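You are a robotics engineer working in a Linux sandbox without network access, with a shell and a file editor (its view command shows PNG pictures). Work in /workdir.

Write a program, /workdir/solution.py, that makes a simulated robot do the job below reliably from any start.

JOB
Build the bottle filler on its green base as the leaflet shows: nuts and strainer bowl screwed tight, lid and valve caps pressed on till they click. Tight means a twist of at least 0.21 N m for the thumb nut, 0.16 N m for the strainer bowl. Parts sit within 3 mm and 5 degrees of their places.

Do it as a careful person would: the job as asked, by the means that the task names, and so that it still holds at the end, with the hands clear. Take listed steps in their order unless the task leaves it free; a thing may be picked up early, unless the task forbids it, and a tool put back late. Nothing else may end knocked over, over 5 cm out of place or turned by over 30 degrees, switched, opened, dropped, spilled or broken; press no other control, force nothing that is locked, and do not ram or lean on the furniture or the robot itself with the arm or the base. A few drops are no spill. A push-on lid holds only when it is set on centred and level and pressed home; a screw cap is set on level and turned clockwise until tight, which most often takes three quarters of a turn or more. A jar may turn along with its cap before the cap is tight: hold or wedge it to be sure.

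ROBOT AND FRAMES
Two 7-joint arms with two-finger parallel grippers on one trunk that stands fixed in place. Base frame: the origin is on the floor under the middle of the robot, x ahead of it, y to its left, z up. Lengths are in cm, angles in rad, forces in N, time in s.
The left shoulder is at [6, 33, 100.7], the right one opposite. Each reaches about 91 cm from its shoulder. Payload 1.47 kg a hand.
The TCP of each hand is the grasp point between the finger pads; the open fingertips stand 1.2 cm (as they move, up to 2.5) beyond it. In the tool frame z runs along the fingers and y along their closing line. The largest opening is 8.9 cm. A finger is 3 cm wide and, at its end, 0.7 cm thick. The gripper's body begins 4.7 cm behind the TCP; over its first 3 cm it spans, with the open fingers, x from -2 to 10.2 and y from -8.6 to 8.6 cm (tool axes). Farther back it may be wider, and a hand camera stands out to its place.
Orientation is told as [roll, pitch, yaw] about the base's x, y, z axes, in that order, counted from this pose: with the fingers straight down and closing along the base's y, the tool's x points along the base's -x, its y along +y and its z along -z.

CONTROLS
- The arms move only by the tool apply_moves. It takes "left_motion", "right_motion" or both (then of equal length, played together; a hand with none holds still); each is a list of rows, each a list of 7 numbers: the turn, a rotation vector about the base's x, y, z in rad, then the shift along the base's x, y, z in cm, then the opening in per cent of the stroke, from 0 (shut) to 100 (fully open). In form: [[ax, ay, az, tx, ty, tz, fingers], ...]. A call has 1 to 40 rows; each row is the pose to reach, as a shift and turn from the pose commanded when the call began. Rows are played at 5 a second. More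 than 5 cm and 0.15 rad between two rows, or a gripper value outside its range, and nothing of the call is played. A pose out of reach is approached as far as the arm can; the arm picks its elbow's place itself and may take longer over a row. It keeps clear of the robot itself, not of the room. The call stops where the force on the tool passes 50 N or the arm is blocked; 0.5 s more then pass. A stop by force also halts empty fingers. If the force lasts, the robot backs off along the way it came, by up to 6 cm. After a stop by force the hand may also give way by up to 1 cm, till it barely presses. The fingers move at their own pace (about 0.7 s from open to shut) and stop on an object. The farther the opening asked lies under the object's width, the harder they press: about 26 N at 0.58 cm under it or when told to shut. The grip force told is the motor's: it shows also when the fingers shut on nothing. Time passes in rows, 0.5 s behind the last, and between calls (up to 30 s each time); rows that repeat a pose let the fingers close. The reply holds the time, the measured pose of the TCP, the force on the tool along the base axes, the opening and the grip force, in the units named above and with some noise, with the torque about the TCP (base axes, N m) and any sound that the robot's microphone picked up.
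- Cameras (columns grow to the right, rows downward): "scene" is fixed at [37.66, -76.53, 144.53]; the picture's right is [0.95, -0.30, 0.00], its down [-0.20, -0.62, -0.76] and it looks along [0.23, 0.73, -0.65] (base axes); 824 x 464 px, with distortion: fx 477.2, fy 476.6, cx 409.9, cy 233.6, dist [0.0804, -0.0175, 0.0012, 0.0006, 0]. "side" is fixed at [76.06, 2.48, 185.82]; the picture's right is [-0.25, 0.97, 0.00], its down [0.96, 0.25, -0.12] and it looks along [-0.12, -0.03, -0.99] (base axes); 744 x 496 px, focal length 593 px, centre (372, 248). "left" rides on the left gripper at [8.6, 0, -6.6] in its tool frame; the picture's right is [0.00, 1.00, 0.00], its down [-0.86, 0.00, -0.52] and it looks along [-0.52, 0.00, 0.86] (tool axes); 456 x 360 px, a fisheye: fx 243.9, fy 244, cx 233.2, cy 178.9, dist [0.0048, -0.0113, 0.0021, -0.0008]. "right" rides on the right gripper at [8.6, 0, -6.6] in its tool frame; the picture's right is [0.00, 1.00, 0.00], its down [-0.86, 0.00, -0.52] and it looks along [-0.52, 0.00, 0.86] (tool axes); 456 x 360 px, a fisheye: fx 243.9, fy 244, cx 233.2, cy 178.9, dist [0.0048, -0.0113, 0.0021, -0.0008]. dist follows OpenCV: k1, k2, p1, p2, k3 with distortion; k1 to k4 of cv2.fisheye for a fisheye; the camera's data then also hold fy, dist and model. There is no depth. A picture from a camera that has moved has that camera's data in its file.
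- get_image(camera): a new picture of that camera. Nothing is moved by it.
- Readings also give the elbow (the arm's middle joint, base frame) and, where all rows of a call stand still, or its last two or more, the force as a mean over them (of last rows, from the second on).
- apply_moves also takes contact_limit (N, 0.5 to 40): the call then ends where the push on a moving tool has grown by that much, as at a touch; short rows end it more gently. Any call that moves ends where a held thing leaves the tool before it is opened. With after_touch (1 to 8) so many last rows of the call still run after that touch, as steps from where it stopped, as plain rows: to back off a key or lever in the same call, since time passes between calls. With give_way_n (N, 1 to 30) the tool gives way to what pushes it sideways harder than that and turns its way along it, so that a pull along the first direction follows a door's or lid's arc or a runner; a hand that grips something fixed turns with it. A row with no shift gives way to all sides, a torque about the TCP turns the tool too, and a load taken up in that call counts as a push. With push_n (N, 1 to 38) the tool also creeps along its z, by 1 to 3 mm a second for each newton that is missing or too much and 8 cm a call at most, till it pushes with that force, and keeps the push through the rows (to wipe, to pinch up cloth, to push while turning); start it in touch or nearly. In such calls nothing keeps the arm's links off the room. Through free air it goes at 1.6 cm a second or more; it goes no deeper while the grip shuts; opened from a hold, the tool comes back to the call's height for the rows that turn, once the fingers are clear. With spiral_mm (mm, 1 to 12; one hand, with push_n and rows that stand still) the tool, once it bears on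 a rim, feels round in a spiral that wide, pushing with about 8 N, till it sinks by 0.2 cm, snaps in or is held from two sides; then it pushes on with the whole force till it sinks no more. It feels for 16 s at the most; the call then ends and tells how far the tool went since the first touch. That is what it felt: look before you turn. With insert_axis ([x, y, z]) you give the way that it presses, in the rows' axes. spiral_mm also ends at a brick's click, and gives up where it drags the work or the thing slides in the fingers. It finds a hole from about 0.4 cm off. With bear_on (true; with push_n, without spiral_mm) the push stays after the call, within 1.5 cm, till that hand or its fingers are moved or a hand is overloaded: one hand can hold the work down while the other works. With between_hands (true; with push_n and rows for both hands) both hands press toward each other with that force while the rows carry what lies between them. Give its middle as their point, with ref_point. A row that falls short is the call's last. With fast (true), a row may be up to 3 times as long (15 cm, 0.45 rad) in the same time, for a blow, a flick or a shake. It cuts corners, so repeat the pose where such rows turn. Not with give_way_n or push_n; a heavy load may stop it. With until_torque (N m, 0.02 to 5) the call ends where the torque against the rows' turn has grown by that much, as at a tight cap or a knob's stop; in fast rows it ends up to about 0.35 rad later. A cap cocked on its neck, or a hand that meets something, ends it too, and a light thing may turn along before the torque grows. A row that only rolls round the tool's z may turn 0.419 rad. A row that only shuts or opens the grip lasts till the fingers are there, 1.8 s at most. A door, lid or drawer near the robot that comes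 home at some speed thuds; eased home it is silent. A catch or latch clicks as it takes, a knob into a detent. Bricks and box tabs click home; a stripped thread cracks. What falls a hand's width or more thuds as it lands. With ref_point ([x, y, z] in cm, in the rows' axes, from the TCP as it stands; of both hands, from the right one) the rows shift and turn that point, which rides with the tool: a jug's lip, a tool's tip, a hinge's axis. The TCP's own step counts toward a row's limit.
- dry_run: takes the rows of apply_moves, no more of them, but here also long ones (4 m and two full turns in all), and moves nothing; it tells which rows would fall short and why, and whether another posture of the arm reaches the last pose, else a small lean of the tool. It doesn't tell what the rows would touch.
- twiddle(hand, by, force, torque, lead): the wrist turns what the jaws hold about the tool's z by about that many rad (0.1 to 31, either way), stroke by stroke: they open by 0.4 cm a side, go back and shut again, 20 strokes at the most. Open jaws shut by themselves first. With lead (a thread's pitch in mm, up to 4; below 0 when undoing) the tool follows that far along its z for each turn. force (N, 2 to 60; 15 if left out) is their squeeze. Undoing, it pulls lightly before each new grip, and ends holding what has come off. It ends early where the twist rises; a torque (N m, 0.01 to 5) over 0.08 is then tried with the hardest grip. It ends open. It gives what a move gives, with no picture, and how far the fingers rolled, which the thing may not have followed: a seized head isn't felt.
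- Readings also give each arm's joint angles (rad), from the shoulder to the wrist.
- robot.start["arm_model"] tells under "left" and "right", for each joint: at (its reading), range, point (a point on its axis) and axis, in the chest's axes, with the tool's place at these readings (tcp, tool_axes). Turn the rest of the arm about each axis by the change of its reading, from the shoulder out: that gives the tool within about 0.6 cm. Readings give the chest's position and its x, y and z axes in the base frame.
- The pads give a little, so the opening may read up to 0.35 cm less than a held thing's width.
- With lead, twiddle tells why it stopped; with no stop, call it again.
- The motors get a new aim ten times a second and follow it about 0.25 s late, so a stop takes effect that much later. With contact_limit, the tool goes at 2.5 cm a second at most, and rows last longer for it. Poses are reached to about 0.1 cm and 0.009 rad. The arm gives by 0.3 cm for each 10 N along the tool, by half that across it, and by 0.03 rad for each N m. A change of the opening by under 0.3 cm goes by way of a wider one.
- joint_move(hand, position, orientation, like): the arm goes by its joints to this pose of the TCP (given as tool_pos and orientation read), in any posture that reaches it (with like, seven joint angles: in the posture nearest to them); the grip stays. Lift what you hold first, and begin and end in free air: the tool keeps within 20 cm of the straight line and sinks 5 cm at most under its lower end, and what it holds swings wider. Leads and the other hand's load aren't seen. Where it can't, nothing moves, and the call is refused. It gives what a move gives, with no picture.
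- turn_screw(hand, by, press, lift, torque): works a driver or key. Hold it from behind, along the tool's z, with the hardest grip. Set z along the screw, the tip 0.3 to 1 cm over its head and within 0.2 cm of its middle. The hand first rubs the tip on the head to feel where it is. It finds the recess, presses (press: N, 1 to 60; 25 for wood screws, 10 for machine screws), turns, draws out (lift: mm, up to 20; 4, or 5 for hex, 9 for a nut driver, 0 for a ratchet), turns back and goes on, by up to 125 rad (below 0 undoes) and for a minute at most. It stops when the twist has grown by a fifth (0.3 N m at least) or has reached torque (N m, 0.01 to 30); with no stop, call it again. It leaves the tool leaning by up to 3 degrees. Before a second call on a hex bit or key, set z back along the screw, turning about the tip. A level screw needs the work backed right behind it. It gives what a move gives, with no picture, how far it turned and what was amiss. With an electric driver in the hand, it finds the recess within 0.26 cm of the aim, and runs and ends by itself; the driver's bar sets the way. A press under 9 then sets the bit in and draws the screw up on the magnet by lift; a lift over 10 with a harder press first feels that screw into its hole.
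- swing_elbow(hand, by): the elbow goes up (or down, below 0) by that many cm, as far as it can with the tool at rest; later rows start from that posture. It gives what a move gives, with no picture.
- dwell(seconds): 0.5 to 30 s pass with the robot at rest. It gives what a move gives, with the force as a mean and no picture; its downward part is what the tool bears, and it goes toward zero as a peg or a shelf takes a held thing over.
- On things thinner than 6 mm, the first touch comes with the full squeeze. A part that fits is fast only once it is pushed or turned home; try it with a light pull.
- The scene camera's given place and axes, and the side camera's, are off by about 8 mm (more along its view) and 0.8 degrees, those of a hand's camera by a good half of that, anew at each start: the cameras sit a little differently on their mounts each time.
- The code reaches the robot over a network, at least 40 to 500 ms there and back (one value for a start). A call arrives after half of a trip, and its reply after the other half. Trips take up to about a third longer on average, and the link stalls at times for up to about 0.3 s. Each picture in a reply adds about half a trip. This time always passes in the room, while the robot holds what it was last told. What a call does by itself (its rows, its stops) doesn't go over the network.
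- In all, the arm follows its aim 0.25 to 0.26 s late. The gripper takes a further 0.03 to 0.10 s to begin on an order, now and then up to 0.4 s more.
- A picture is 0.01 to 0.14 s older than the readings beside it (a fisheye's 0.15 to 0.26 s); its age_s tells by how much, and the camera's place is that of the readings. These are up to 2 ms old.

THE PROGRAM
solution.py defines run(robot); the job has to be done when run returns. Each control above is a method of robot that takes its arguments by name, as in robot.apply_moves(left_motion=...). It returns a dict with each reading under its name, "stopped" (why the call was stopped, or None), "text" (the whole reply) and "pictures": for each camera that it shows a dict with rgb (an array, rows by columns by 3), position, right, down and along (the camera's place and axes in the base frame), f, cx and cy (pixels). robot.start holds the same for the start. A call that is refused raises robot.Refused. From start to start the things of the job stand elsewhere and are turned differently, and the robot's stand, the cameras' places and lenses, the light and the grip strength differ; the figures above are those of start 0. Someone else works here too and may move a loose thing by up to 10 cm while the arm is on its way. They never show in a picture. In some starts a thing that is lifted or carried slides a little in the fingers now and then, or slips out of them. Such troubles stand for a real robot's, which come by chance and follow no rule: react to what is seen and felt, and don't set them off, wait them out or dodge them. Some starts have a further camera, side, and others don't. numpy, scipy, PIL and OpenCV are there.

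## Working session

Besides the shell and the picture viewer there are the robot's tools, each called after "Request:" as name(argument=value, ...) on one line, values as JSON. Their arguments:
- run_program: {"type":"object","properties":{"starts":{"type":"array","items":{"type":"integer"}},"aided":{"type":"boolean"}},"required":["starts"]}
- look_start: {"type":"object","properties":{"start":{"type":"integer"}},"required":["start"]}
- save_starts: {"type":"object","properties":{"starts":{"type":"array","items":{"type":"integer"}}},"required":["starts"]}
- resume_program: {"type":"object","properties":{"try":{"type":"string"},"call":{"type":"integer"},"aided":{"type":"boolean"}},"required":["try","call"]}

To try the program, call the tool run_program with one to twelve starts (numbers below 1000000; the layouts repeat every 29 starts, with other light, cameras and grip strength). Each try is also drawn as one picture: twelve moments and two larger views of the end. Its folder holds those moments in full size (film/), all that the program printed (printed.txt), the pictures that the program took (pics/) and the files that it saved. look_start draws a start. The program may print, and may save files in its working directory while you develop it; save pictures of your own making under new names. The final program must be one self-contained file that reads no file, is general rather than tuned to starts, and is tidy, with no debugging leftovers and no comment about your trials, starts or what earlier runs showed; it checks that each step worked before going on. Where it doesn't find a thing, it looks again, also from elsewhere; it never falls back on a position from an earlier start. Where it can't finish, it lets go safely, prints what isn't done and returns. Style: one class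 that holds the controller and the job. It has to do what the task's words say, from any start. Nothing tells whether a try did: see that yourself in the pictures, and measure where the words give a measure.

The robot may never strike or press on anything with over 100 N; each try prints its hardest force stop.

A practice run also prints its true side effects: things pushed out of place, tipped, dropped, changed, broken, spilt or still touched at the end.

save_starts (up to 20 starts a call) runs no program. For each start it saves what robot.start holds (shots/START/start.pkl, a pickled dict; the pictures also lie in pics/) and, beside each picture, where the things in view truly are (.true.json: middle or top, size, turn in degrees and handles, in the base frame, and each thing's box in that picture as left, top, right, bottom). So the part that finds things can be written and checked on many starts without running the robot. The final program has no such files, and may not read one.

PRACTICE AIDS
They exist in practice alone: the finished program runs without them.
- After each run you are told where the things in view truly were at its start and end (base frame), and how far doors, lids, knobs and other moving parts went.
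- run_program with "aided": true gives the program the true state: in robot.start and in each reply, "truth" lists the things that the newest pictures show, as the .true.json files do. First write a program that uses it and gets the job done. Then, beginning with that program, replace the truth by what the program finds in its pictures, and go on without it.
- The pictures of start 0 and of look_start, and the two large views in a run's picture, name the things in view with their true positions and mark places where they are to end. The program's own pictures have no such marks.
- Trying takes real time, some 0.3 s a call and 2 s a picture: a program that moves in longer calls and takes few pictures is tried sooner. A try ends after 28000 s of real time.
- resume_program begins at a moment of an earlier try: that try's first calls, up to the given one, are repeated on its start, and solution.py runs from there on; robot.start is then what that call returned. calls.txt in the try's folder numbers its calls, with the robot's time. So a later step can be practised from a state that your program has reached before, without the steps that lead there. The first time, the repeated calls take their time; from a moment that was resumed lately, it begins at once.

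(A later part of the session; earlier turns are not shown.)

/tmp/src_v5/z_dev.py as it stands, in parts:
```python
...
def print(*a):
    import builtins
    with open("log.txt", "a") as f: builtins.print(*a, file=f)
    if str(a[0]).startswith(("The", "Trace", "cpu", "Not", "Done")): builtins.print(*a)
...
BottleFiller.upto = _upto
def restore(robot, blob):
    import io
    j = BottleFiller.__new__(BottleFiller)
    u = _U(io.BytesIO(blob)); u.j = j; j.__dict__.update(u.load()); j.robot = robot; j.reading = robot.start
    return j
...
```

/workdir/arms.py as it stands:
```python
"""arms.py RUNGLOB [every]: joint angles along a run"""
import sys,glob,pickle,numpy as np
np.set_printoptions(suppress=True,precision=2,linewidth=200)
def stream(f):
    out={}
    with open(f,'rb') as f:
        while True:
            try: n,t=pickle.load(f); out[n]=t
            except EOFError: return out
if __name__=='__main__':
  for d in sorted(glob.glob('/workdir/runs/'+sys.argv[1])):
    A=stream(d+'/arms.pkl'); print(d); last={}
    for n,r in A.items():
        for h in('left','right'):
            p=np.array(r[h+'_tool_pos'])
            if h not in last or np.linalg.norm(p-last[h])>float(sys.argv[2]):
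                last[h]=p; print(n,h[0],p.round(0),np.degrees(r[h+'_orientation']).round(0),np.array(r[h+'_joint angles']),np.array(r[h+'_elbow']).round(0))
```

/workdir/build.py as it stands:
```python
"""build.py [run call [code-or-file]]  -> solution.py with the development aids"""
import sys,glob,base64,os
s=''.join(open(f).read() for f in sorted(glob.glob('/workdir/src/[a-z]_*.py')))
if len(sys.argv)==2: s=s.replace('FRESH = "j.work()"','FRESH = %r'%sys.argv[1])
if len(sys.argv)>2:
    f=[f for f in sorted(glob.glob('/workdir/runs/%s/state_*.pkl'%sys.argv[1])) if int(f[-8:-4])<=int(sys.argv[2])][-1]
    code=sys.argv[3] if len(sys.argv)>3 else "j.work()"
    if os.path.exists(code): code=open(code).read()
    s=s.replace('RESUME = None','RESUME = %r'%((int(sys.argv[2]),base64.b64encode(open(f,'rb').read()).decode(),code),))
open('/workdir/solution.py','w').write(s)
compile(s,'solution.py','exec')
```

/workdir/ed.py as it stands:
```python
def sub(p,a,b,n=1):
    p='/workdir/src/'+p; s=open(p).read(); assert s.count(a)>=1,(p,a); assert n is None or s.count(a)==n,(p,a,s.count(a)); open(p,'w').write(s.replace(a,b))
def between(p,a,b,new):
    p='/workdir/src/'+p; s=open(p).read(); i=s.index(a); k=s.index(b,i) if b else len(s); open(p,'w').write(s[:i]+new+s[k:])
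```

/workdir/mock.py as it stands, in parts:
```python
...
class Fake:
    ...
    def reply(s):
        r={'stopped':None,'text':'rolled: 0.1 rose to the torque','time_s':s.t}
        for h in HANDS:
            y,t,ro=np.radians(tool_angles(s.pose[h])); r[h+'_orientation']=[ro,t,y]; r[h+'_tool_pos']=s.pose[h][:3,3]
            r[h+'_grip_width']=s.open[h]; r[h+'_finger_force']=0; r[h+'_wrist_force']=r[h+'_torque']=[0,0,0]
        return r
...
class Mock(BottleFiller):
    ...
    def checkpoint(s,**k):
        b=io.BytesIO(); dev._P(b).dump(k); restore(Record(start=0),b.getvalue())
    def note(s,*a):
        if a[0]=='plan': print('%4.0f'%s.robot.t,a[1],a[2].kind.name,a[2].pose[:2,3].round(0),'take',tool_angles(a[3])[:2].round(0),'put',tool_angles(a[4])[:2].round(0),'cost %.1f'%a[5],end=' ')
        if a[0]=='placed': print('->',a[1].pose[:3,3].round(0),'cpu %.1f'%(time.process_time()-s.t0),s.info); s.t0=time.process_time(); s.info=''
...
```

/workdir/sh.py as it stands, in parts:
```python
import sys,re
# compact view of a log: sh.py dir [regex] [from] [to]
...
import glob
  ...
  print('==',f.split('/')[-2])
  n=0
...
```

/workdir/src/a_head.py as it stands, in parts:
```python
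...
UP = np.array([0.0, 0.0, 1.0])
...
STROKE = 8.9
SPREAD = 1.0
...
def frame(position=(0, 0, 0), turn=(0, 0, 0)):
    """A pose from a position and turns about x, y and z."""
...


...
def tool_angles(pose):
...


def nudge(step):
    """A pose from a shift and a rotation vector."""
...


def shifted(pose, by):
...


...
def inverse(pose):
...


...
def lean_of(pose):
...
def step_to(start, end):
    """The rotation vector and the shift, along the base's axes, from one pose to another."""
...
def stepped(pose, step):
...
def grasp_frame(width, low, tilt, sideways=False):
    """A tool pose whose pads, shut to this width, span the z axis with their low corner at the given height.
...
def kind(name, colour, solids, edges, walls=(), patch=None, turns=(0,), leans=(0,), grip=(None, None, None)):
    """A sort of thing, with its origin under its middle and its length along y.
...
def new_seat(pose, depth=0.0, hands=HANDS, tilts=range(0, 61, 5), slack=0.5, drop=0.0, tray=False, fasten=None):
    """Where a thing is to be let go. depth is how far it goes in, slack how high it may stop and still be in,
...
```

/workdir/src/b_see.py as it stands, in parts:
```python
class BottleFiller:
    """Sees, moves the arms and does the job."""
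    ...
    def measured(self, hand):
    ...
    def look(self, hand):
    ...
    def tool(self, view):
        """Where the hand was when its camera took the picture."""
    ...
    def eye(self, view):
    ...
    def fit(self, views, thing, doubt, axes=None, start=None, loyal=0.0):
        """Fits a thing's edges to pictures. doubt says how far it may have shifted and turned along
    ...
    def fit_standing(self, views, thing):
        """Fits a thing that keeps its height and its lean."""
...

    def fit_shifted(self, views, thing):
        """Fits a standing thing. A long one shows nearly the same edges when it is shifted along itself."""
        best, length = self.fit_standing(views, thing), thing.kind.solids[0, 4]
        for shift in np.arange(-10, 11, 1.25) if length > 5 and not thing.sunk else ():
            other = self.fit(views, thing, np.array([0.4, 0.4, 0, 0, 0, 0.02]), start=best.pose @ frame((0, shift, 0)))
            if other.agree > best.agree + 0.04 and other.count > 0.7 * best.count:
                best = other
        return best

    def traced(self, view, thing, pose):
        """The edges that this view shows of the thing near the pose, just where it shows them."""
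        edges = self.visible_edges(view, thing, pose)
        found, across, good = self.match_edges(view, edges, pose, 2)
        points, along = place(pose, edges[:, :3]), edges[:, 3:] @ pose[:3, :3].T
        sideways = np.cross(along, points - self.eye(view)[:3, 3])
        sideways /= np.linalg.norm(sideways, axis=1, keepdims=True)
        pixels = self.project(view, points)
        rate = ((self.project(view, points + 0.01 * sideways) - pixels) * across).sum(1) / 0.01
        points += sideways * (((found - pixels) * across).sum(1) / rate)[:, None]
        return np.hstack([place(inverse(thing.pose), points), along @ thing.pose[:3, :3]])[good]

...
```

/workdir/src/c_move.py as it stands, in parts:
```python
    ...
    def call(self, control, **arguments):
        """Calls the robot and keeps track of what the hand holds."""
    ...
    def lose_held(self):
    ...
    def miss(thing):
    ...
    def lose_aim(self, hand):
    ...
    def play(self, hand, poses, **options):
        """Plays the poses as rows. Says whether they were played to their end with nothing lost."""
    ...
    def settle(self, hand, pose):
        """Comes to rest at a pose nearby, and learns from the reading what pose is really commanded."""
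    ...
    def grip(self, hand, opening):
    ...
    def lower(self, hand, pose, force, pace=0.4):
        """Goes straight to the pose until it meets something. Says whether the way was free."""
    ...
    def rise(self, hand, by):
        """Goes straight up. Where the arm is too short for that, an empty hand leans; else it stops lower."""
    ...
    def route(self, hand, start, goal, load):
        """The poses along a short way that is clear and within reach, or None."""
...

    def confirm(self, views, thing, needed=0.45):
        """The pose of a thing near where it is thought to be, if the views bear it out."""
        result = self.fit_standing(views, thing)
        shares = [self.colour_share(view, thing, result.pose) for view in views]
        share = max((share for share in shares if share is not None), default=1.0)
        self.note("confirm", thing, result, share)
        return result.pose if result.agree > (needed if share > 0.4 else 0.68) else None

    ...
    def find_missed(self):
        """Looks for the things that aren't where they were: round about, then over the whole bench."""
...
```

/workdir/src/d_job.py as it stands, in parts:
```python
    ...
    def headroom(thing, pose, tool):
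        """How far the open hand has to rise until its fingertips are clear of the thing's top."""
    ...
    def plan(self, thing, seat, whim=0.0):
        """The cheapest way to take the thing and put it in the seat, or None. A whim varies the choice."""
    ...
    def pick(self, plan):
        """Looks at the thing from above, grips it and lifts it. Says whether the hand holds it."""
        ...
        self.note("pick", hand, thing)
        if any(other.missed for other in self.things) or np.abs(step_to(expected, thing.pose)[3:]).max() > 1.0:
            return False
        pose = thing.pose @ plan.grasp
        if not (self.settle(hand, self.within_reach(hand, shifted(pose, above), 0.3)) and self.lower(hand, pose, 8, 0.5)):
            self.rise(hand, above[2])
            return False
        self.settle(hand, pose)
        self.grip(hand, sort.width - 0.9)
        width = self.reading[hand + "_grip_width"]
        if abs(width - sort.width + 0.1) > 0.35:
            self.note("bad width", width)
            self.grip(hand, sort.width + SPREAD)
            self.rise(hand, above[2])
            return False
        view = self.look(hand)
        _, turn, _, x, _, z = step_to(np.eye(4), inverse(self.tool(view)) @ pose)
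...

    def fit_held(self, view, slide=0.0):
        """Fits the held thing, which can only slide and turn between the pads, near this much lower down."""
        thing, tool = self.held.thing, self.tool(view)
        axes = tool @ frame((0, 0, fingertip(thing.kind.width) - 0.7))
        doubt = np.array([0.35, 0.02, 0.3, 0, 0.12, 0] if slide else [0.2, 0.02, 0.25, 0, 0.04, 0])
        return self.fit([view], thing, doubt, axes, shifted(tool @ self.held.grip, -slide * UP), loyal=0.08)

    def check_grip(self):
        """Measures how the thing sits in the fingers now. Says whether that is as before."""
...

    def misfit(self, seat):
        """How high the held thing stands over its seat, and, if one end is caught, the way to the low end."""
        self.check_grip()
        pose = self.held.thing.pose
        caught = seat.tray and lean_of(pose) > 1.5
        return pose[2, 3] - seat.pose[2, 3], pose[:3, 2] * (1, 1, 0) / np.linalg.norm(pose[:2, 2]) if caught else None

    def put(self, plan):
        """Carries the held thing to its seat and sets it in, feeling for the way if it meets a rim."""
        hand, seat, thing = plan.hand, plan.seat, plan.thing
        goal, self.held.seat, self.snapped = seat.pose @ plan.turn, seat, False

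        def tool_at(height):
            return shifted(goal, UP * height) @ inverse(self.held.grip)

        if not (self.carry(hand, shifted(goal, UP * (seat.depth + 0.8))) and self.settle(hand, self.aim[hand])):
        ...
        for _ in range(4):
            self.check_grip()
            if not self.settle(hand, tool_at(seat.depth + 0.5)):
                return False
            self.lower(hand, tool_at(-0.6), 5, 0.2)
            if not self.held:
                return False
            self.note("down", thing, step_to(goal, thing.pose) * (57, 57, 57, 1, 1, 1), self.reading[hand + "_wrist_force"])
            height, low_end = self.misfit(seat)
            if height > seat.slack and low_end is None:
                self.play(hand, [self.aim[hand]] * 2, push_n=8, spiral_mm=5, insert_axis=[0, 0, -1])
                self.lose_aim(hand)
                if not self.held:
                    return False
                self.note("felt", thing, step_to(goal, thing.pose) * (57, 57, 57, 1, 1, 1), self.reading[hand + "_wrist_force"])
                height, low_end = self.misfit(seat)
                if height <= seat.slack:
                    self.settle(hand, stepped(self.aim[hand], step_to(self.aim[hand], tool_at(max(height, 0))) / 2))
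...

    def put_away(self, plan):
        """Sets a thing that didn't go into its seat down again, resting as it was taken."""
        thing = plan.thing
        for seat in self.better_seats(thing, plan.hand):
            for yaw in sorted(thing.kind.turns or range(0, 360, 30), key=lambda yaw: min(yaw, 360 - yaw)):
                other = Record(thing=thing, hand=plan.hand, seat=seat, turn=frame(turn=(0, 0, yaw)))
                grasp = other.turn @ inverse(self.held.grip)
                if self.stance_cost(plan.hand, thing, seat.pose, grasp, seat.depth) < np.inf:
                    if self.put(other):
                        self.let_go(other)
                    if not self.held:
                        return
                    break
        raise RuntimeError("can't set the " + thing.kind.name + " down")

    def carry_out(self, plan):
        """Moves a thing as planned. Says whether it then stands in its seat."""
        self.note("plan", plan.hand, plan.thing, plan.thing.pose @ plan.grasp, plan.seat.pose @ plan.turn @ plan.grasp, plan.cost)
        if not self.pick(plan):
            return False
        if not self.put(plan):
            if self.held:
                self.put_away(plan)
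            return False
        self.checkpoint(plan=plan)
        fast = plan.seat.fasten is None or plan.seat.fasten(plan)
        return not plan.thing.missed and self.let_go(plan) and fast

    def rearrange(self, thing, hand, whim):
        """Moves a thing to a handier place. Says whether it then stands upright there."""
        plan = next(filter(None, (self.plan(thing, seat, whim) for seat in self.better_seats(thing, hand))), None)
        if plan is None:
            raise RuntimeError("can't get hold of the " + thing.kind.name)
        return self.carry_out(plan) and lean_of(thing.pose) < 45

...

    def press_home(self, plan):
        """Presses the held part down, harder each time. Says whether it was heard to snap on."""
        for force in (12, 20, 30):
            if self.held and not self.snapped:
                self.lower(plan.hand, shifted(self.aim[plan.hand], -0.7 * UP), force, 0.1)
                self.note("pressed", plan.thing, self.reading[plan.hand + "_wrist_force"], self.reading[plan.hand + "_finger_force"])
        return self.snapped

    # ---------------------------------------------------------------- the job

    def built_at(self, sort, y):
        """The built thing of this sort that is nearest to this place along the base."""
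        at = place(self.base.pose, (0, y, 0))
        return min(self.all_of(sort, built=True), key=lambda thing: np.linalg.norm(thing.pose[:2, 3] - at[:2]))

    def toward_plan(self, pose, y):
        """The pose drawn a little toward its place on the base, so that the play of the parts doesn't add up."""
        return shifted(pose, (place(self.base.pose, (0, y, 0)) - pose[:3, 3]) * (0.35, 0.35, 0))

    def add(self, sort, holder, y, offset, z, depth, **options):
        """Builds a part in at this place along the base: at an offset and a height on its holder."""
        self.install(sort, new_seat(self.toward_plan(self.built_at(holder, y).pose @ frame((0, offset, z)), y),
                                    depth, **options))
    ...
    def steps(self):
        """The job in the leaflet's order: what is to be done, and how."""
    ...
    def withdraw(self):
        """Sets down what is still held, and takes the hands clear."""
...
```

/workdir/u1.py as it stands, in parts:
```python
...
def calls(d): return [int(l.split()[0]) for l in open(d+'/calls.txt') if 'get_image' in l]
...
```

```bash
cd /workdir; python3 - <<'E'
from ed import *
between('b_see.py','    def fit_shifted(','    def traced(','''    def fit_shifted(self, views, thing):
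        """Fits a standing thing. A long one shows nearly the same edges when it is shifted along itself."""
        first = best = self.fit_standing(views, thing)
        for shift in np.arange(-10, 11, 1.25) if thing.kind.solids[0, 4] > 5 and not thing.sunk else ():
            other = self.fit(views, thing, np.array([0.4, 0.4, 0, 0, 0, 0.02]), start=first.pose @ frame((0, shift, 0)))
            if other.agree > max(best.agree, first.agree + 0.04) and other.count > 0.7 * first.count:
                best = other
        return best

''')
sub('c_move.py','''    def confirm(self, views, thing, needed=0.45):''','''    def confirm(self, views, thing, needed=0.52):''')
sub('c_move.py','''        result = self.fit_standing(views, thing)
        shares''','''        result = self.fit_shifted(views, thing)
        shares''')
between('d_job.py','''        self.grip(hand, sort.width - 0.9)''','    def fit_held(','''        if not self.take_hold(plan):
            self.grip(hand, sort.width + SPREAD)
            self.rise(hand, above[2])
            return False
        self.rise(hand, thing.sunk + 1.5)
        thing.sunk = 0.0
        return self.held is not None

    def take_hold(self, plan):
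        """Shuts the fingers on the thing. Says whether their opening and a picture show it held as planned."""
        hand, thing, pose = plan.hand, plan.thing, plan.thing.pose
        self.grip(hand, thing.kind.width - 0.9)
        width, view = self.reading[hand + "_grip_width"], self.look(hand)
        _, turn, _, x, _, z = step_to(np.eye(4), inverse(self.tool(view)) @ pose @ plan.grasp)
        self.held = Record(thing=thing, hand=hand, grip=nudge([x, 0, z, 0, turn, 0]) @ inverse(plan.grasp),
                           width=width, seat=plan.seat, origin=new_seat(pose, thing.sunk))
        seen = self.fit_held(view)
        self.note("gripped", width, self.reading[hand + "_finger_force"], thing, seen)
        if abs(width - thing.kind.width + 0.1) > 0.35 or (seen.agree < 0.52 and seen.count > 30):
            self.held = None
            return False
        thing.pose = self.tool(view) @ self.held.grip
        thing.trace = self.traced(view, thing, seen.pose)
        return True

''')
between('d_job.py','    def misfit(','    def put(','''    def seating(self, seat):
        """How high the held thing stands over its seat, whether it is level with it, and whether it is in."""
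        self.check_grip()
        pose = self.held.thing.pose
        height, level = pose[2, 3] - seat.pose[2, 3], lean_of(inverse(seat.pose) @ pose) < (1.5 if seat.tray else 5.0)
        return height, level, level and -0.4 - seat.drop < height <= seat.slack

''')
between('d_job.py','            height, low_end = self.misfit(seat)\n            if height > seat.slack','    def put_away(','''            height, level, seated = self.seating(seat)
            if level and height > seat.slack:
                self.play(hand, [self.aim[hand]] * 2, push_n=8, spiral_mm=5, insert_axis=[0, 0, -1])
                self.lose_aim(hand)
                if not self.held:
                    return False
                self.note("felt", thing, step_to(goal, thing.pose) * (57, 57, 57, 1, 1, 1), self.reading[hand + "_wrist_force"])
                height, level, seated = self.seating(seat)
                if seated:
                    self.settle(hand, stepped(self.aim[hand], step_to(self.aim[hand], tool_at(max(height, 0))) / 2))
            if seated:
                return self.held is not None
            if seat.tray and not level:
                low_end = thing.pose[:3, 2] * (1, 1, 0)
                goal = shifted(goal, 0.15 * low_end / np.linalg.norm(low_end))
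            if not self.rise(hand, seat.depth + 0.8 - height):
                return False
        return False

    def let_go(self, hand, thing, seat):
        """Opens the hand, lifts it clear and measures how the thing stands in its seat."""
        self.held, thing.trace, thing.sunk = None, None, seat.depth
        thing.pose = shifted(seat.pose, (thing.pose[:3, 3] - seat.pose[:3, 3]) * (0.5, 0.5, 0))
        self.grip(hand, thing.kind.width + SPREAD)
        self.rise(hand, max(3.0, self.headroom(thing, thing.pose, self.aim[hand])))
        self.settle(hand, self.aim[hand])
        thing.pose = shifted(thing.pose, -seat.drop * UP)
        view = self.look(hand)
        turning = 0.01 * (thing.kind.turns is not None or lean_of(seat.pose) > 45)
        level = self.fit([view], thing, np.array([0.12, 0.12, 0, 0, 0, turning]))
        free = self.fit([view], thing, np.array([0.2, 0.2, 0.2, 0.02, 0.02, turning]), start=level.pose)
        self.note("placed", thing, level, free, seat.pose)
        if seat.tray and lean_of(free.pose) > 1.6 and free.agree > max(level.agree + 0.15, 0.58):
            thing.pose = free.pose
        elif level.agree > 0.45 and free.agree > 0.58:
            thing.pose = level.pose
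        else:
            self.miss(thing)

''')
sub('d_job.py','self.let_go(other)','self.let_go(plan.hand, thing, seat)')
between('d_job.py','    def carry_out(','    def rearrange(','''    def carry_out(self, plan):
        """Moves a thing as planned and fastens it. Says whether it is then seen in its seat."""
        thing, seat = plan.thing, plan.seat
        self.note("plan", plan.hand, thing, thing.pose @ plan.grasp, seat.pose @ plan.turn @ plan.grasp, plan.cost)
        if not (self.pick(plan) and self.put(plan)):
            if self.held:
                self.put_away(plan)
            return False
        self.checkpoint(plan=plan)
        unfastened = new_seat(shifted(seat.pose, UP * (thing.pose[2, 3] - seat.pose[2, 3])), seat.depth)
        fast = seat.fasten is None or seat.fasten(plan)
        if not thing.missed:
            self.let_go(plan.hand, thing, seat if fast else unfastened)
        self.find_missed()
        off = inverse(seat.pose) @ shifted(thing.pose, seat.drop * UP)
        return fast and np.linalg.norm(off[:3, 3]) < 0.4 and lean_of(off) < 1.6

''')
between('d_job.py','    def press_home(','    # ---------------------------------------------------------------- the job','''    def press_home(self, plan):
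        """Presses the held part down; if the grip is too weak for that, with the fingertips on its top.
        Says whether it was heard to snap on."""
        hand, thing, sort = plan.hand, plan.thing, plan.thing.kind
        for force in (12, 20):
            if self.held and not self.snapped:
                self.lower(hand, shifted(self.aim[hand], -0.7 * UP), force, 0.1)
                self.note("pressed", thing, self.reading[hand + "_wrist_force"], self.reading[hand + "_finger_force"])
        if self.held and not self.snapped:
            self.held = None
            yaw, tilt, _ = tool_angles(self.aim[hand])
            top = sort.solids[0, 2] + sort.solids[0, 5]
            over = frame(plan.seat.pose[:3, 3], (0, 0, yaw)) @ grasp_frame(0.4 * sort.width, top + 1.0, tilt)
            self.grip(hand, sort.width + SPREAD)
            if self.settle(hand, over):
                self.grip(hand, 0.4 * sort.width)
                self.lower(hand, shifted(over, -2.0 * UP), 25, 0.1)
                self.note("fingertips", self.measured(hand), over, self.reading[hand + "_wrist_force"])
                self.settle(hand, over)
        return self.snapped

''')
E
grep -n "misfit" src/*.py; python3 sh.py '017_start18' 'pressed|snap' | head; python3 sh.py '019_start21' '.' 432 440
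```

```text
== 017_start18
#480 > heard: snap
#480 1248s pressed lid [69.52 8.77 94.96] [-0. -0.7 20.] [0.08 -0.03 -0.52] [0.8, -1.5, 10.6]
#575 > heard: snap | stopped in row 11 (right hand): TOUCH
#577 1444s pressed valve cap [69.83 3.09 91.42] [-0.1 -0.7 49.5] {T[-0.12 -0.08 0.58] y63 t0} [0.09 0.05 -0.56] [-1.1, 0.4, 10.9]
#600 > heard: snap | stopped in row 12 (right hand): TOUCH
#602 1491s pressed valve cap [69.85 -2.35 91.46] [0.2 -0.8 29.6] {T[-0.14 5.36 0.54] y63 t0} [0.16 0.1 -0.51] [-0.6, -0.4, 11.6]
#625 > heard: snap | stopped in row 13 (right hand): TOUCH
#627 1536s pressed valve cap [69.82 -7.89 91.5] [-0. -0.7 39.7] {T[-0.21 -0.1 0.5] y15 t0} [0.16 0.07 -0.48] [-1.7, -2.3, 14.2]
== 019_start21
#433 1101s held lid [69.57 8.69 97.39] [-0. 0.2 19.9] 5.74 [0. 0.37 -0. -0.01 -0. 0.02] 0.75
#435 > stopped in row 11 (right hand): TOUCH
#435 1105s down lid [69.55 8.89 95.75] [0.1 -0.1 19.8] [0.15 -0.05 -0.2 0.04 0.09 0.07] [-0.5, 0.3, 1.0]
#436 1105s held lid [69.55 8.89 95.75] [0.1 -0.1 19.8] 5.74 [0. 0.33 -0. -0.02 -0. 0.02] 0.79
#437 1108s pressed lid [69.65 8.93 95.73] [0.2 -0.5 19.8] [-2.2, -0.6, 7.1] 22.50
#438 > heard: snap
#438 1110s pressed lid [69.67 8.9 95.62] [0.4 -1. 19.8] [-1.3, -1.4, 11.7] 22.90
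```

```bash
cd /workdir; python3 - <<'E'
from ed import *
between('d_job.py','    def seating(','    def put(','''    def seating(self, seat):
        """How high the held thing stands over its seat, whether it is level with it, and whether it is in."""
        self.check_grip()
        pose = self.held.thing.pose
        height, level = pose[2, 3] - seat.pose[2, 3], lean_of(inverse(seat.pose) @ pose) < (1.5 if seat.tray else 5.0)
        return height, level, self.snapped or (level and -0.4 - seat.drop < height <= seat.slack)

''')
sub('d_job.py','            if level and height > seat.slack:','            if level and height > seat.slack and not seated:')
s=open('mock.py').read()
s=s.replace("r[h+'_grip_width']=s.open[h];","r[h+'_grip_width']=s.open[h]; r[h+'_joint angles']=[0]*7;")
open('mock.py','w').write(s)
E
export OMP_NUM_THREADS=1 OPENBLAS_NUM_THREADS=1; time python3 mock.py '019_start2[15]' | cut -c1-170; python3 build.py
```

```text
START /019_start21
   0 left drip pan [56. 31.] take [87. 15.] put [90. 15.] cost 10.1 -> [69. -2. 75.] cpu 1.2 len 52 maxz 8 minx 56 gap 3.3
  29 left bottle nest [66. 34.] take [98. 20.] put [90. 20.] cost 11.2 -> [69. -2. 75.] cpu 0.8 len 45 maxz 8 minx 66 gap 3.3
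  57 left bottle [74. 34.] take [170.  15.] put [140.  15.] cost 8.3 -> [69. -8. 76.] cpu 4.7 len 50 maxz 8 minx 68 gap 3.3
  89 left bottle [76. 22.] take [160.  10.] put [120.  10.] cost 7.6 -> [69. -2. 76.] cpu 3.1 len 29 maxz 8 minx 69 gap 3.3
 119 left bottle [79. 41.] take [180.  10.] put [110.  10.] cost 7.5 -> [69.  3. 76.] cpu 1.7 len 42 maxz 8 minx 69 gap 3.3
 151 left thumb nut [80. 14.] take [170.  15.] put [170.  15.] cost 11.4 -> [66. 26. 74.] cpu 1.9 len 20 maxz 4 minx 66 gap 3.4
 177 right thumb nut [78. -0.] take [220.  20.] put [220.  20.] cost 17.2 -> [ 62. -47.  74.] cpu 4.0 len 84 maxz 16 minx 62 gap 4.7
 212 right column [ 73. -28.] take [270.  35.] put [180.  35.] cost 10.5 -> [69. 15. 75.] cpu 2.6 len 53 maxz 8 minx 63 gap 1.0
 248 right column [ 73. -22.] take [180.   5.] put [180.   5.] cost 5.1 -> [ 69. -12.  75.] cpu 0.4 len 11 maxz 8 minx 69 gap 0.8
 280 left manifold [59.  5.] take [95. 20.] put [90. 20.] cost 9.5 -> [69.  1. 88.] cpu 1.5 len 28 maxz 20 minx 59 gap 1.5
 316 left thumb nut [66. 26.] take [180.   0.] put [180.   0.] cost 10.6 -> [69. 15. 91.] cpu 1.5 len 28 maxz 20 minx 66 gap 1.8
 346 right thumb nut [ 62. -47.] take [180.   0.] put [180.   0.] cost 10.7 -> [ 69. -12.  91.] cpu 1.7 len 42 maxz 23 minx 63 gap 3.0
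 377 left strainer bowl [ 57. -17.] take [170.   0.] put [130.   0.] cost 13.0 -> [69.  9. 91.] cpu 2.7 len 49 maxz 20 minx 51 gap 1.7
 411 right strainer [ 60. -31.] take [180.  25.] put [210.  25.] cost 10.2 -> [69.  9. 93.] cpu 3.8 len 59 maxz 26 minx 60 gap 3.1
 444 right lid [ 57. -39.] take [190.  25.] put [210.  25.] cost 10.3 -> [69.  9. 96.] cpu 3.7 len 67 maxz 26 minx 57 gap 3.1
 476 right spout [ 73. -33.] take [260.  25.] put [260.  25.] cost 12.5 -> [69.  3. 85.] cpu 8.4 len 48 maxz 24 minx 68 gap 3.8
 512 right spout [ 73. -37.] take [250.  15.] put [240.  15.] cost 9.5 -> [69. -2. 85.] cpu 5.8 len 48 maxz 24 minx 68 gap 18.5
 548 right spout [ 73. -42.] take [200.  10.] put [250.  10.] cost 9.3 -> [69. -8. 85.] cpu 3.5 len 47 maxz 24 minx 67 gap 18.5
 584 right valve cap [ 67. -35.] take [190.  20.] put [260.  20.] cost 12.2 -> [69.  3. 92.] cpu 13.7 len 60 maxz 23 minx 61 gap 3.4
 614 right valve cap [ 64. -24.] take [270.  10.] put [240.  10.] cost 9.6 -> [69. -2. 92.] cpu 12.2 len 42 maxz 23 minx 64 gap 3.4
 643 right valve cap [ 64. -18.] take [270.  15.] put [260.  15.] cost 11.8 -> [69. -8. 92.] cpu 7.1 len 69 maxz 41 minx 62 gap 4.4

START /019_start25
   0 left drip pan [56. 26.] take [105.  15.] put [90. 15.] cost 10.1 -> [69. -2. 75.] cpu 0.8 len 39 maxz 8 minx 58 gap 3.3
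  27 left bottle nest [67. 32.] take [269.  15.] put [90. 15.] cost 10.3 -> [69. -2. 75.] cpu 1.4 len 51 maxz 8 minx 56 gap 3.2
  64 left bottle [75. 34.] take [170.  15.] put [140.  15.] cost 8.3 -> [69. -8. 76.] cpu 4.4 len 54 maxz 8 minx 63 gap 3.2
  97 left bottle [73. 22.] take [160.  10.] put [120.  10.] cost 7.6 -> [69. -2. 76.] cpu 2.7 len 31 maxz 8 minx 69 gap 3.3
 127 left bottle [83. 27.] take [170.  20.] put [110.  20.] cost 8.7 -> [69.  3. 76.] cpu 1.3 len 31 maxz 8 minx 69 gap 3.3
 158 left thumb nut [78. 11.] take [180.  15.] put [180.  15.] cost 11.2 -> [66. 26. 74.] cpu 2.4 len 27 maxz 7 minx 66 gap 3.6
 184 right thumb nut [82.  2.] take [220.  35.] put [210.  35.] cost 17.0 -> [ 56. -44.  74.] cpu 3.8 len 80 maxz 16 minx 56 gap 4.7
 219 right column [ 73. -28.] take [270.  35.] put [180.  35.] cost 10.5 -> [69. 15. 75.] cpu 3.0 len 53 maxz 8 minx 63 gap 1.1
 255 right column [ 73. -22.] take [180.   5.] put [180.   5.] cost 5.1 -> [ 69. -12.  75.] cpu 0.4 len 11 maxz 8 minx 69 gap 0.8
 286 left manifold [57. -1.] take [104.  20.] put [90. 20.] cost 9.5 -> [69.  1. 88.] cpu 1.4 len 29 maxz 20 minx 57 gap 1.5
 322 left thumb nut [66. 26.] take [180.   0.] put [180.   0.] cost 10.6 -> [69. 15. 91.] cpu 1.5 len 28 maxz 20 minx 66 gap 1.8
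 353 right thumb nut [ 56. -44.] take [180.   0.] put [180.   0.] cost 10.7 -> [ 69. -12.  91.] cpu 1.5 len 41 maxz 23 minx 57 gap 2.9
 383 right strainer bowl [ 56. -21.] take [180.   0.] put [150.   0.] cost 6.6 -> [ 56. -12.  74.] cpu 4.0 len 10 maxz 4 minx 56 gap 2.6
 407 left strainer bowl [ 56. -12.] take [270.   0.] put [270.   0.] cost 11.6 -> [69.  9. 91.] cpu 1.4 len 36 maxz 20 minx 56 gap 1.7
 440 right strainer [ 57. -31.] take [180.  25.] put [210.  25.] cost 10.2 -> [69.  9. 93.] cpu 3.9 len 59 maxz 26 minx 57 gap 3.1
 475 right lid [ 65. -45.] take [170.  25.] put [210.  25.] cost 10.4 -> [69.  9. 96.] cpu 4.5 len 71 maxz 26 minx 65 gap 3.1
 507 right spout [ 73. -33.] take [260.  25.] put [260.  25.] cost 12.5 -> [69.  3. 85.] cpu 8.9 len 48 maxz 24 minx 68 gap 3.9
 544 right spout [ 73. -37.] take [250.  15.] put [240.  15.] cost 9.5 -> [69. -2. 85.] cpu 5.9 len 48 maxz 24 minx 68 gap 18.5
 579 right spout [ 73. -42.] take [250.  10.] put [250.  10.] cost 9.3 -> [69. -8. 85.] cpu 3.6 len 47 maxz 24 minx 67 gap 18.5
 615 right valve cap [ 62. -38.] take [260.  20.] put [260.  20.] cost 12.2 -> [69.  3. 92.] cpu 14.3 len 56 maxz 23 minx 62 gap 3.4
 644 right valve cap [ 65. -21.] take [280.  10.] put [240.  10.] cost 9.8 -> [69. -2. 92.] cpu 9.9 len 43 maxz 23 minx 59 gap 3.6
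 673 right valve cap [ 65. -27.] take [210.  10.] put [260.  10.] cost 9.1 -> [69. -8. 92.] cpu 5.1 len 34 maxz 23 minx 65 gap 3.4

real	1m28.148s
user	2m52.615s
sys	0m0.606s
```

Request:
run_program(starts=[25,26,27,28], aided=true)

```text
start 25: the program ran to its end; ended at 1827 s after 683 calls; force stops 0; side effects: none; picture: runs/022_start25/film.png
truly, at the start (base frame, cm): drip pan middle [56.1, 26.1, 74.9], turned -75.0 degrees; bottle nest middle [66.9, 31.9, 75.4], turned -91.0 degrees; sample bottle middle [82.6, 26.6, 78.1], turned -54.0 degrees; sample bottle middle [74.7, 33.7, 78.1], turned -69.0 degrees; sample bottle middle [73.0, 21.6, 78.1], turned -103.0 degrees; filler column middle [73.0, -22.5, 83.1], turned -90.0 degrees; filler column middle [73.0, -27.7, 83.1], turned -90.0 degrees; manifold middle [57.1, -1.4, 75.9], turned -76.0 degrees; filling spout middle [73.0, -32.7, 79.3], turned -90.0 degrees; filling spout middle [73.0, -37.5, 79.3], turned -90.0 degrees; filling spout middle [73.0, -42.3, 79.3], turned -90.0 degrees; strainer middle [57.3, -30.8, 75.9], turned -71.0 degrees; thumb nut middle [77.9, 10.6, 74.8], turned -81.0 degrees; thumb nut middle [81.7, 1.7, 74.8], turned -64.0 degrees; valve cap middle [65.4, -21.5, 75.0], turned -98.0 degrees; valve cap middle [65.2, -26.8, 75.0], turned -69.0 degrees
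truly, at the end (base frame, cm): drip pan middle [69.5, -2.4, 75.9], turned -90.0 degrees; bottle nest middle [69.5, -2.4, 76.8], turned 90.0 degrees; sample bottle middle [69.5, 3.1, 79.9], turned -104.0 degrees; sample bottle middle [69.4, -7.9, 79.9], turned -99.0 degrees; sample bottle middle [69.5, -2.5, 79.9], turned -142.0 degrees; filler column middle [69.5, -12.5, 83.5], turned -91.0 degrees; filler column middle [69.5, 14.5, 83.5], turned 179.0 degrees; manifold middle [69.5, 1.0, 89.9], turned -90.0 degrees; filling spout middle [69.5, 2.9, 88.9], turned -90.0 degrees; filling spout middle [69.6, -2.6, 88.9], turned -101.0 degrees; filling spout middle [69.5, -8.1, 88.9], turned -33.0 degrees; strainer middle [69.6, 8.7, 94.4], turned -53.0 degrees; thumb nut middle [69.5, 14.5, 91.4], turned -108.0 degrees; thumb nut middle [69.5, -12.5, 91.4], turned -97.0 degrees; valve cap middle [69.6, -2.6, 93.0], turned -137.0 degrees; valve cap middle [69.5, -8.1, 93.0], turned -20.0 degrees
The spout slipped out of the fingers.
Done: the bottle filler is built.
cpu 193.246279828 sim 1827.1 calls 683

start 26: the program ran to its end; ended at 1533 s after 628 calls; force stops 0; side effects: none; picture: runs/022_start26/film.png
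truly, at the start (base frame, cm): drip pan middle [55.9, 30.0, 74.9], turned -89.0 degrees; bottle nest middle [65.0, 31.3, 75.4], turned -91.0 degrees; sample bottle middle [76.2, 36.0, 78.1], turned -112.0 degrees; sample bottle middle [77.2, 28.8, 78.1], turned -85.0 degrees; sample bottle middle [78.0, 23.3, 78.1], turned -57.0 degrees; filler column middle [73.0, -22.5, 83.1], turned -90.0 degrees; filler column middle [73.0, -27.7, 83.1], turned -90.0 degrees; manifold middle [57.9, -2.7, 75.9], turned -82.0 degrees; filling spout middle [73.0, -32.7, 79.3], turned -90.0 degrees; filling spout middle [73.0, -37.5, 79.3], turned -90.0 degrees; filling spout middle [73.0, -42.3, 79.3], turned -90.0 degrees; strainer middle [56.1, -29.5, 75.9], turned -85.0 degrees; thumb nut middle [81.6, 14.5, 74.8], turned -126.0 degrees; thumb nut middle [84.7, -2.8, 74.8], turned -81.0 degrees; valve cap middle [67.1, -24.3, 75.0], turned -69.0 degrees; valve cap middle [63.0, -30.5, 75.0], turned -80.0 degrees
truly, at the end (base frame, cm): drip pan middle [69.5, -2.6, 75.9], turned -90.0 degrees; bottle nest middle [69.5, -2.5, 76.8], turned -90.0 degrees; sample bottle middle [69.6, -8.1, 79.9], turned -142.0 degrees; sample bottle middle [69.5, -2.5, 79.9], turned -86.0 degrees; sample bottle middle [69.6, 2.9, 79.9], turned -107.0 degrees; filler column middle [69.5, -12.5, 83.5], turned -91.0 degrees; filler column middle [69.5, 14.5, 83.5], turned 179.0 degrees; manifold middle [69.5, 1.0, 89.9], turned -90.0 degrees; filling spout middle [69.5, 3.0, 88.9], turned -90.0 degrees; filling spout middle [69.5, -2.6, 88.9], turned -100.0 degrees; filling spout middle [69.5, -8.1, 88.9], turned -50.0 degrees; strainer middle [69.5, 8.8, 94.4], turned -52.0 degrees; thumb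 nut middle [69.5, 14.5, 91.4], turned -149.0 degrees; thumb nut middle [69.5, -12.5, 91.4], turned -118.0 degrees; valve cap middle [69.5, -8.1, 93.0], turned 11.0 degrees; valve cap middle [69.5, -2.6, 93.0], turned -50.0 degrees
Done: the bottle filler is built.
cpu 167.498748101 sim 1533.3 calls 628

start 27: the program ran to its end; ended at 1515 s after 650 calls; force stops 0; side effects: none; picture: runs/022_start27/film.png
truly, at the start (base frame, cm): drip pan middle [55.8, 29.0, 74.9], turned -86.0 degrees; bottle nest middle [67.4, 35.5, 75.4], turned -94.0 degrees; sample bottle middle [79.9, 37.5, 78.1], turned -107.0 degrees; sample bottle middle [78.3, 25.1, 78.1], turned -104.0 degrees; sample bottle middle [72.9, 24.1, 78.1], turned -95.0 degrees; filler column middle [73.0, -22.5, 83.1], turned -90.0 degrees; filler column middle [73.0, -27.7, 83.1], turned -90.0 degrees; manifold middle [57.4, -0.8, 75.9], turned -77.0 degrees; filling spout middle [73.0, -32.7, 79.3], turned -90.0 degrees; filling spout middle [73.0, -37.5, 79.3], turned -90.0 degrees; filling spout middle [73.0, -42.3, 79.3], turned -90.0 degrees; strainer middle [56.3, -31.5, 75.9], turned -113.0 degrees; thumb nut middle [78.3, 17.4, 74.8], turned -73.0 degrees; thumb nut middle [82.6, -1.6, 74.8], turned -66.0 degrees; valve cap middle [66.5, -25.1, 75.0], turned -69.0 degrees; valve cap middle [62.4, -31.0, 75.0], turned -89.0 degrees
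truly, at the end (base frame, cm): drip pan middle [69.6, -2.6, 75.9], turned -90.0 degrees; bottle nest middle [69.5, -2.6, 76.8], turned -90.0 degrees; sample bottle middle [69.6, -8.1, 79.9], turned -137.0 degrees; sample bottle middle [69.5, 2.9, 79.9], turned -154.0 degrees; sample bottle middle [69.5, -2.6, 79.9], turned -144.0 degrees; filler column middle [69.5, -12.5, 83.5], turned -92.0 degrees; filler column middle [69.5, 14.5, 83.5], turned 179.0 degrees; manifold middle [69.5, 0.9, 89.9], turned -90.0 degrees; filling spout middle [69.5, 2.9, 88.9], turned -90.0 degrees; filling spout middle [69.6, -2.6, 88.9], turned -101.0 degrees; filling spout middle [69.5, -8.1, 88.9], turned -50.0 degrees; strainer middle [69.5, 8.8, 94.4], turned -93.0 degrees; thumb nut middle [69.5, 14.5, 91.4], turned -105.0 degrees; thumb nut middle [69.5, -12.5, 91.4], turned -105.0 degrees; valve cap middle [69.5, -8.1, 93.0], turned 2.0 degrees; valve cap middle [69.5, 2.9, 93.0], turned -89.0 degrees
Done: the bottle filler is built.
cpu 168.634422633 sim 1515.3 calls 650

start 28: the program ran to its end; ended at 1432 s after 635 calls; force stops 0; side effects: none; picture: runs/022_start28/film.png
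truly, at the start (base frame, cm): drip pan middle [57.0, 31.0, 74.9], turned -101.0 degrees; bottle nest middle [66.8, 31.1, 75.4], turned -88.0 degrees; sample bottle middle [75.2, 39.5, 78.1], turned -60.0 degrees; sample bottle middle [81.8, 23.7, 78.1], turned -81.0 degrees; sample bottle middle [74.2, 23.9, 78.1], turned -114.0 degrees; filler column middle [73.0, -22.5, 83.1], turned -90.0 degrees; filler column middle [73.0, -27.7, 83.1], turned -90.0 degrees; manifold middle [57.0, -0.5, 75.9], turned -87.0 degrees; filling spout middle [73.0, -32.7, 79.3], turned -90.0 degrees; filling spout middle [73.0, -37.5, 79.3], turned -90.0 degrees; filling spout middle [73.0, -42.3, 79.3], turned -90.0 degrees; strainer middle [54.5, -33.0, 75.9], turned -98.0 degrees; thumb nut middle [79.2, 11.0, 74.8], turned -53.0 degrees; thumb nut middle [81.3, -1.5, 74.8], turned -72.0 degrees; valve cap middle [65.4, -18.5, 75.0], turned -106.0 degrees; valve cap middle [64.2, -24.8, 75.0], turned -68.0 degrees
truly, at the end (base frame, cm): drip pan middle [69.5, -2.4, 75.9], turned -90.0 degrees; bottle nest middle [69.5, -2.4, 76.8], turned -90.0 degrees; sample bottle middle [69.6, -8.0, 79.9], turned -91.0 degrees; sample bottle middle [69.6, 3.1, 79.9], turned -142.0 degrees; sample bottle middle [69.5, -2.4, 79.9], turned -155.0 degrees; filler column middle [69.5, -12.5, 83.5], turned -92.0 degrees; filler column middle [69.5, 14.5, 83.5], turned 178.0 degrees; manifold middle [69.6, 1.0, 89.9], turned -90.0 degrees; filling spout middle [69.5, 3.0, 88.9], turned -90.0 degrees; filling spout middle [69.5, -2.5, 88.9], turned -100.0 degrees; filling spout middle [69.6, -8.0, 88.9], turned -40.0 degrees; strainer middle [69.5, 8.8, 94.4], turned -69.0 degrees; thumb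 nut middle [69.5, 14.5, 91.4], turned -83.0 degrees; thumb nut middle [69.5, -12.5, 91.4], turned -112.0 degrees; valve cap middle [69.6, -8.0, 93.0], turned -126.0 degrees; valve cap middle [69.5, 3.0, 93.0], turned -67.0 degrees
Done: the bottle filler is built.
cpu 172.526511821 sim 1431.5 calls 635
```

```bash
cd /workdir; python3 sh.py '022_start25' 'slipped|missed|found|confirm manif|confirm spout|plan \w+ spout|placed spout|gripped spout|heard: thud' | cut -c1-220; python3 - <<'E'
from arms import *
for d in sorted(glob.glob('/workdir/runs/022*')):
    A=stream(d+'/arms.pkl'); print(d[-7:], 'joint_moves',open(d+'/calls.txt').read().count('joint_move'))
    for h in('left','right'):
        Q=np.array([r[h+'_joint angles'] for r in A.values()])[2:]; E=np.array([r[h+'_elbow'] for r in A.values()])[2:]
        F=np.array([np.linalg.norm(r[h+'_wrist_force']) for r in A.values()])
        print(' ',h,Q.min(0),Q.max(0),'elbow y',E[:,1].min(),E[:,1].max(),'F',F.max().round(1))
E
```

```text
== 022_start25
#78 174s found drip pan [57.69 33.25 73.95] y15.4 {T[0.01 0.05 0.05] y16 t0}
#308 629s confirm manifold [57.11 -1.39 73.95] y14.2 {T[-0.01 -0.01 0.05] y14 t0} [[57.03 -1.4 73.95] y14.2 a0.73 n 206] 0.95
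#510 1426s plan right spout [73.01 -32.59 74.95] y0. {T[-0.01 -0.11 0.05] y0 t0} [72.93 -33.03 84.08] ytr [260. 25. 0.] [69.46 2.47 93.63] ytr [260.1 25. 0.] 12.08
#513 1445s confirm spout [73.01 -32.59 74.95] y0. {T[-0.01 -0.11 0.05] y0 t0} [[73.07 -32.57 74.95] y0. a0.88 n 85] 1.00
#534 1487s placed spout [69.53 3.02 84.5] y0.1 {T[-0.03 -0.12 0.1] y0 t0} [[69.52 3.04 84.5] y0.1 a0.85 n 84] [[69.44 3. 84.42] [-0.1 0.7 0.1] a0.88 n 84] [69.54 2.91 84.5] y0.1
#534 1487s plan right spout [73.01 -37.39 74.95] y0. {T[-0.01 -0.11 0.05] y0 t0} [72.92 -37.63 83.99] ytr [250. 15. 0.] [69.42 -2.81 93.54] ytr [240.1 15. 0.] 9.45
#537 1501s confirm spout [73.01 -37.39 74.95] y0. {T[-0.01 -0.11 0.05] y0 t0} [[73.1 -37.38 74.95] y0. a0.90 n 84] 1.00
#558 1542s placed spout [69.58 -2.41 84.5] y0.1 {T[-0.08 -0.19 0.1] y-11 t0} [[69.55 -2.52 84.5] y0.1 a0.80 n 85] [[69.52 -2.53 84.51] [-0.1 0.3 0.1] a0.81 n 85] [69.54 -2.59 84.5] y0.1
#558 1542s plan right spout [73.01 -42.19 74.95] y0. {T[-0.01 -0.11 0.05] y0 t0} [72.86 -42.27 83.91] ytr [210. 10. 0.] [69.49 -8.25 93.46] ytr [250.1 10. 0.] 9.44
#561 1553s confirm spout [73.01 -42.19 74.95] y0. {T[-0.01 -0.11 0.05] y0 t0} [[73.11 -42.26 74.95] y0. a0.88 n 85] 1.00
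The spout slipped out of the fingers.
#567 1565s slipped spout [73.01 -42.43 82.52] [-0.1 -0. -0.3] {T[0.09 0.12 -7.52] y-3 t0}
#578 1584s confirm spout [73.11 -42.26 74.95] y0. {T[-0.01 -0.04 0.05] y-12 t0} [[73.17 -42.29 74.95] y0. a0.93 n 261] 1.00
#578 1584s found spout [73.17 -42.29 74.95] y0. {T[-0.07 -0.01 0.05] y-12 t0}
#578 1584s plan right spout [73.17 -42.29 74.95] y0. {T[-0.07 -0.01 0.05] y-12 t0} [73. -42.31 83.91] ytr [190. 10. 0.] [69.49 -8.25 93.46] ytr [250.1 10. 0.] 10.47
#581 1594s confirm spout [73.17 -42.29 74.95] y0. {T[-0.07 -0.01 0.05] y-12 t0} [[73.2 -42.3 74.95] y0. a0.92 n 85] 0.92
#602 1635s placed spout [69.59 -8.03 84.5] y0.1 {T[0.01 -0.07 0.1] y56 t0} [[69.62 -8.03 84.5] y0.1 a0.84 n 85] [[69.6 -8.01 84.55] [-0. 0.3 0.1] a0.84 n 85] [69.55 -8.09 84.5] y0.1
start25 joint_moves 25
  left [-0.19 -0.26 -1.01  0.75 -1.38  0.36 -2.44] [1.14 1.1  0.73 2.44 0.97 1.54 1.91] elbow y 15.93 35.93 F 3.6
  right [-0.53 -0.1  -0.37  0.85 -1.5  -0.05 -2.2 ] [0.94 1.27 1.01 2.46 1.44 1.46 2.21] elbow y -41.77 -12.3 F 12.7
start26 joint_moves 11
  left [-0.25 -0.12 -1.08  0.73 -1.49  0.28 -2.45] [1.18 1.2  0.77 2.29 0.97 1.54 1.9 ] elbow y 15.0 34.55 F 3.3
  right [-1.   -0.53 -0.23  0.76 -0.5  -0.15 -1.72] [0.92 1.32 1.48 2.5  0.83 1.45 2.28] elbow y -47.67 -13.57 F 12.8
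start27 joint_moves 21
  left [-0.18 -0.11 -1.03  0.75 -1.51  0.42 -2.45] [1.14 1.18 0.71 2.27 0.93 1.53 1.92] elbow y 13.71 34.21 F 3.8
  right [-0.75 -0.1  -0.52  0.78 -1.46 -0.06 -1.9 ] [1.11 1.28 1.34 2.5  1.21 1.49 2.2 ] elbow y -41.27 -11.97 F 11.7
start28 joint_moves 15
  left [-0.2  -0.12 -1.06  0.74 -1.47  0.4  -2.44] [1.14 1.21 0.71 2.27 0.94 1.53 1.92] elbow y 14.02 34.44 F 3.6
  right [-0.87 -0.1  -0.22  0.84 -1.52 -0.09 -1.72] [0.91 1.21 1.49 2.57 0.89 1.44 2.34] elbow y -45.09 -13.69 F 10.8
```

View /workdir/runs/022_start25/film.png

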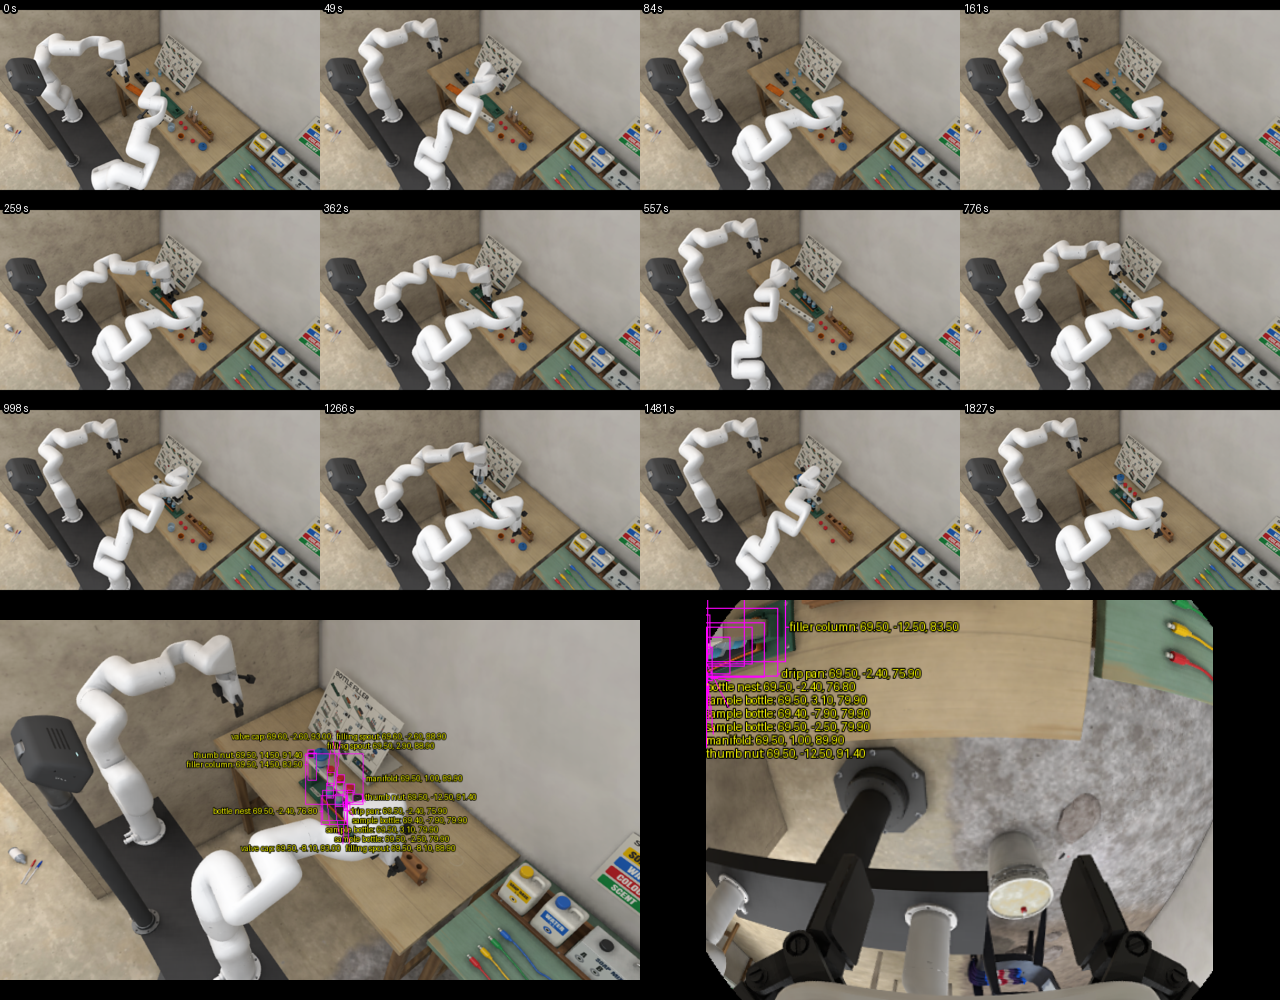

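```bash
cd /workdir; python3 - <<'E'
from ed import *
sub('z_dev.py','def restore(robot, blob):','''_carry = BottleFiller.carry
def _dropping(self, hand, pose):
    thing = self.held.thing
    todo = getattr(self, "drop", {}).get(thing.kind.name)
    if todo and not getattr(thing, "dropped", False):
        share = todo.pop(0); thing.dropped = True
        if share is not None:
            path = self.route(hand, self.aim[hand], pose @ inverse(self.held.grip), self.held)
            k = max(1, int(share * len(path)))
            if k > 3: self.play(hand, path[:k - 3])
            part = path[max(0, k - 3):k + 3]
            rows = [[*step_to(self.aim[hand], p).tolist(), 100 * (self.opening[hand] if i < len(part) - 4 else thing.kind.width + 1.2) / STROKE] for i, p in enumerate(part)]
            self.call("apply_moves", **{hand + "_motion": rows})
            self.note("DROPPED", thing)
            if self.held: self.lose_held()
            self.checkpoint()
            return False
    return _carry(self, hand, pose)
BottleFiller.carry = _dropping
def _chaos(self, n, **drop):
    if drop: self.drop = {k.replace("_", " "): list(v) for k, v in drop.items()}
    for name, step in list(self.steps())[self.done:n]:
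        try: step()
        except Exception as e:
            import traceback; print("Trace %d " % self.robot.n + name + " " + traceback.format_exc()[-300:])
            self.checkpoint()
            if self.held: self.withdraw()
            self.things = [t for t in self.things if not t.missed]
        self.done += 1; self.checkpoint()
BottleFiller.chaos = _chaos
def restore(robot, blob):''')
E
python3 build.py "r=np.random.default_rng(int(abs(j.reading['left_tool_pos'][1])*100)); u=lambda: float(r.uniform(.2,.7)); j.chaos(9, bottle=[None,u(),u()], thumb_nut=[None,u()], column=[u(),None])"
```

```text
(no output)
```

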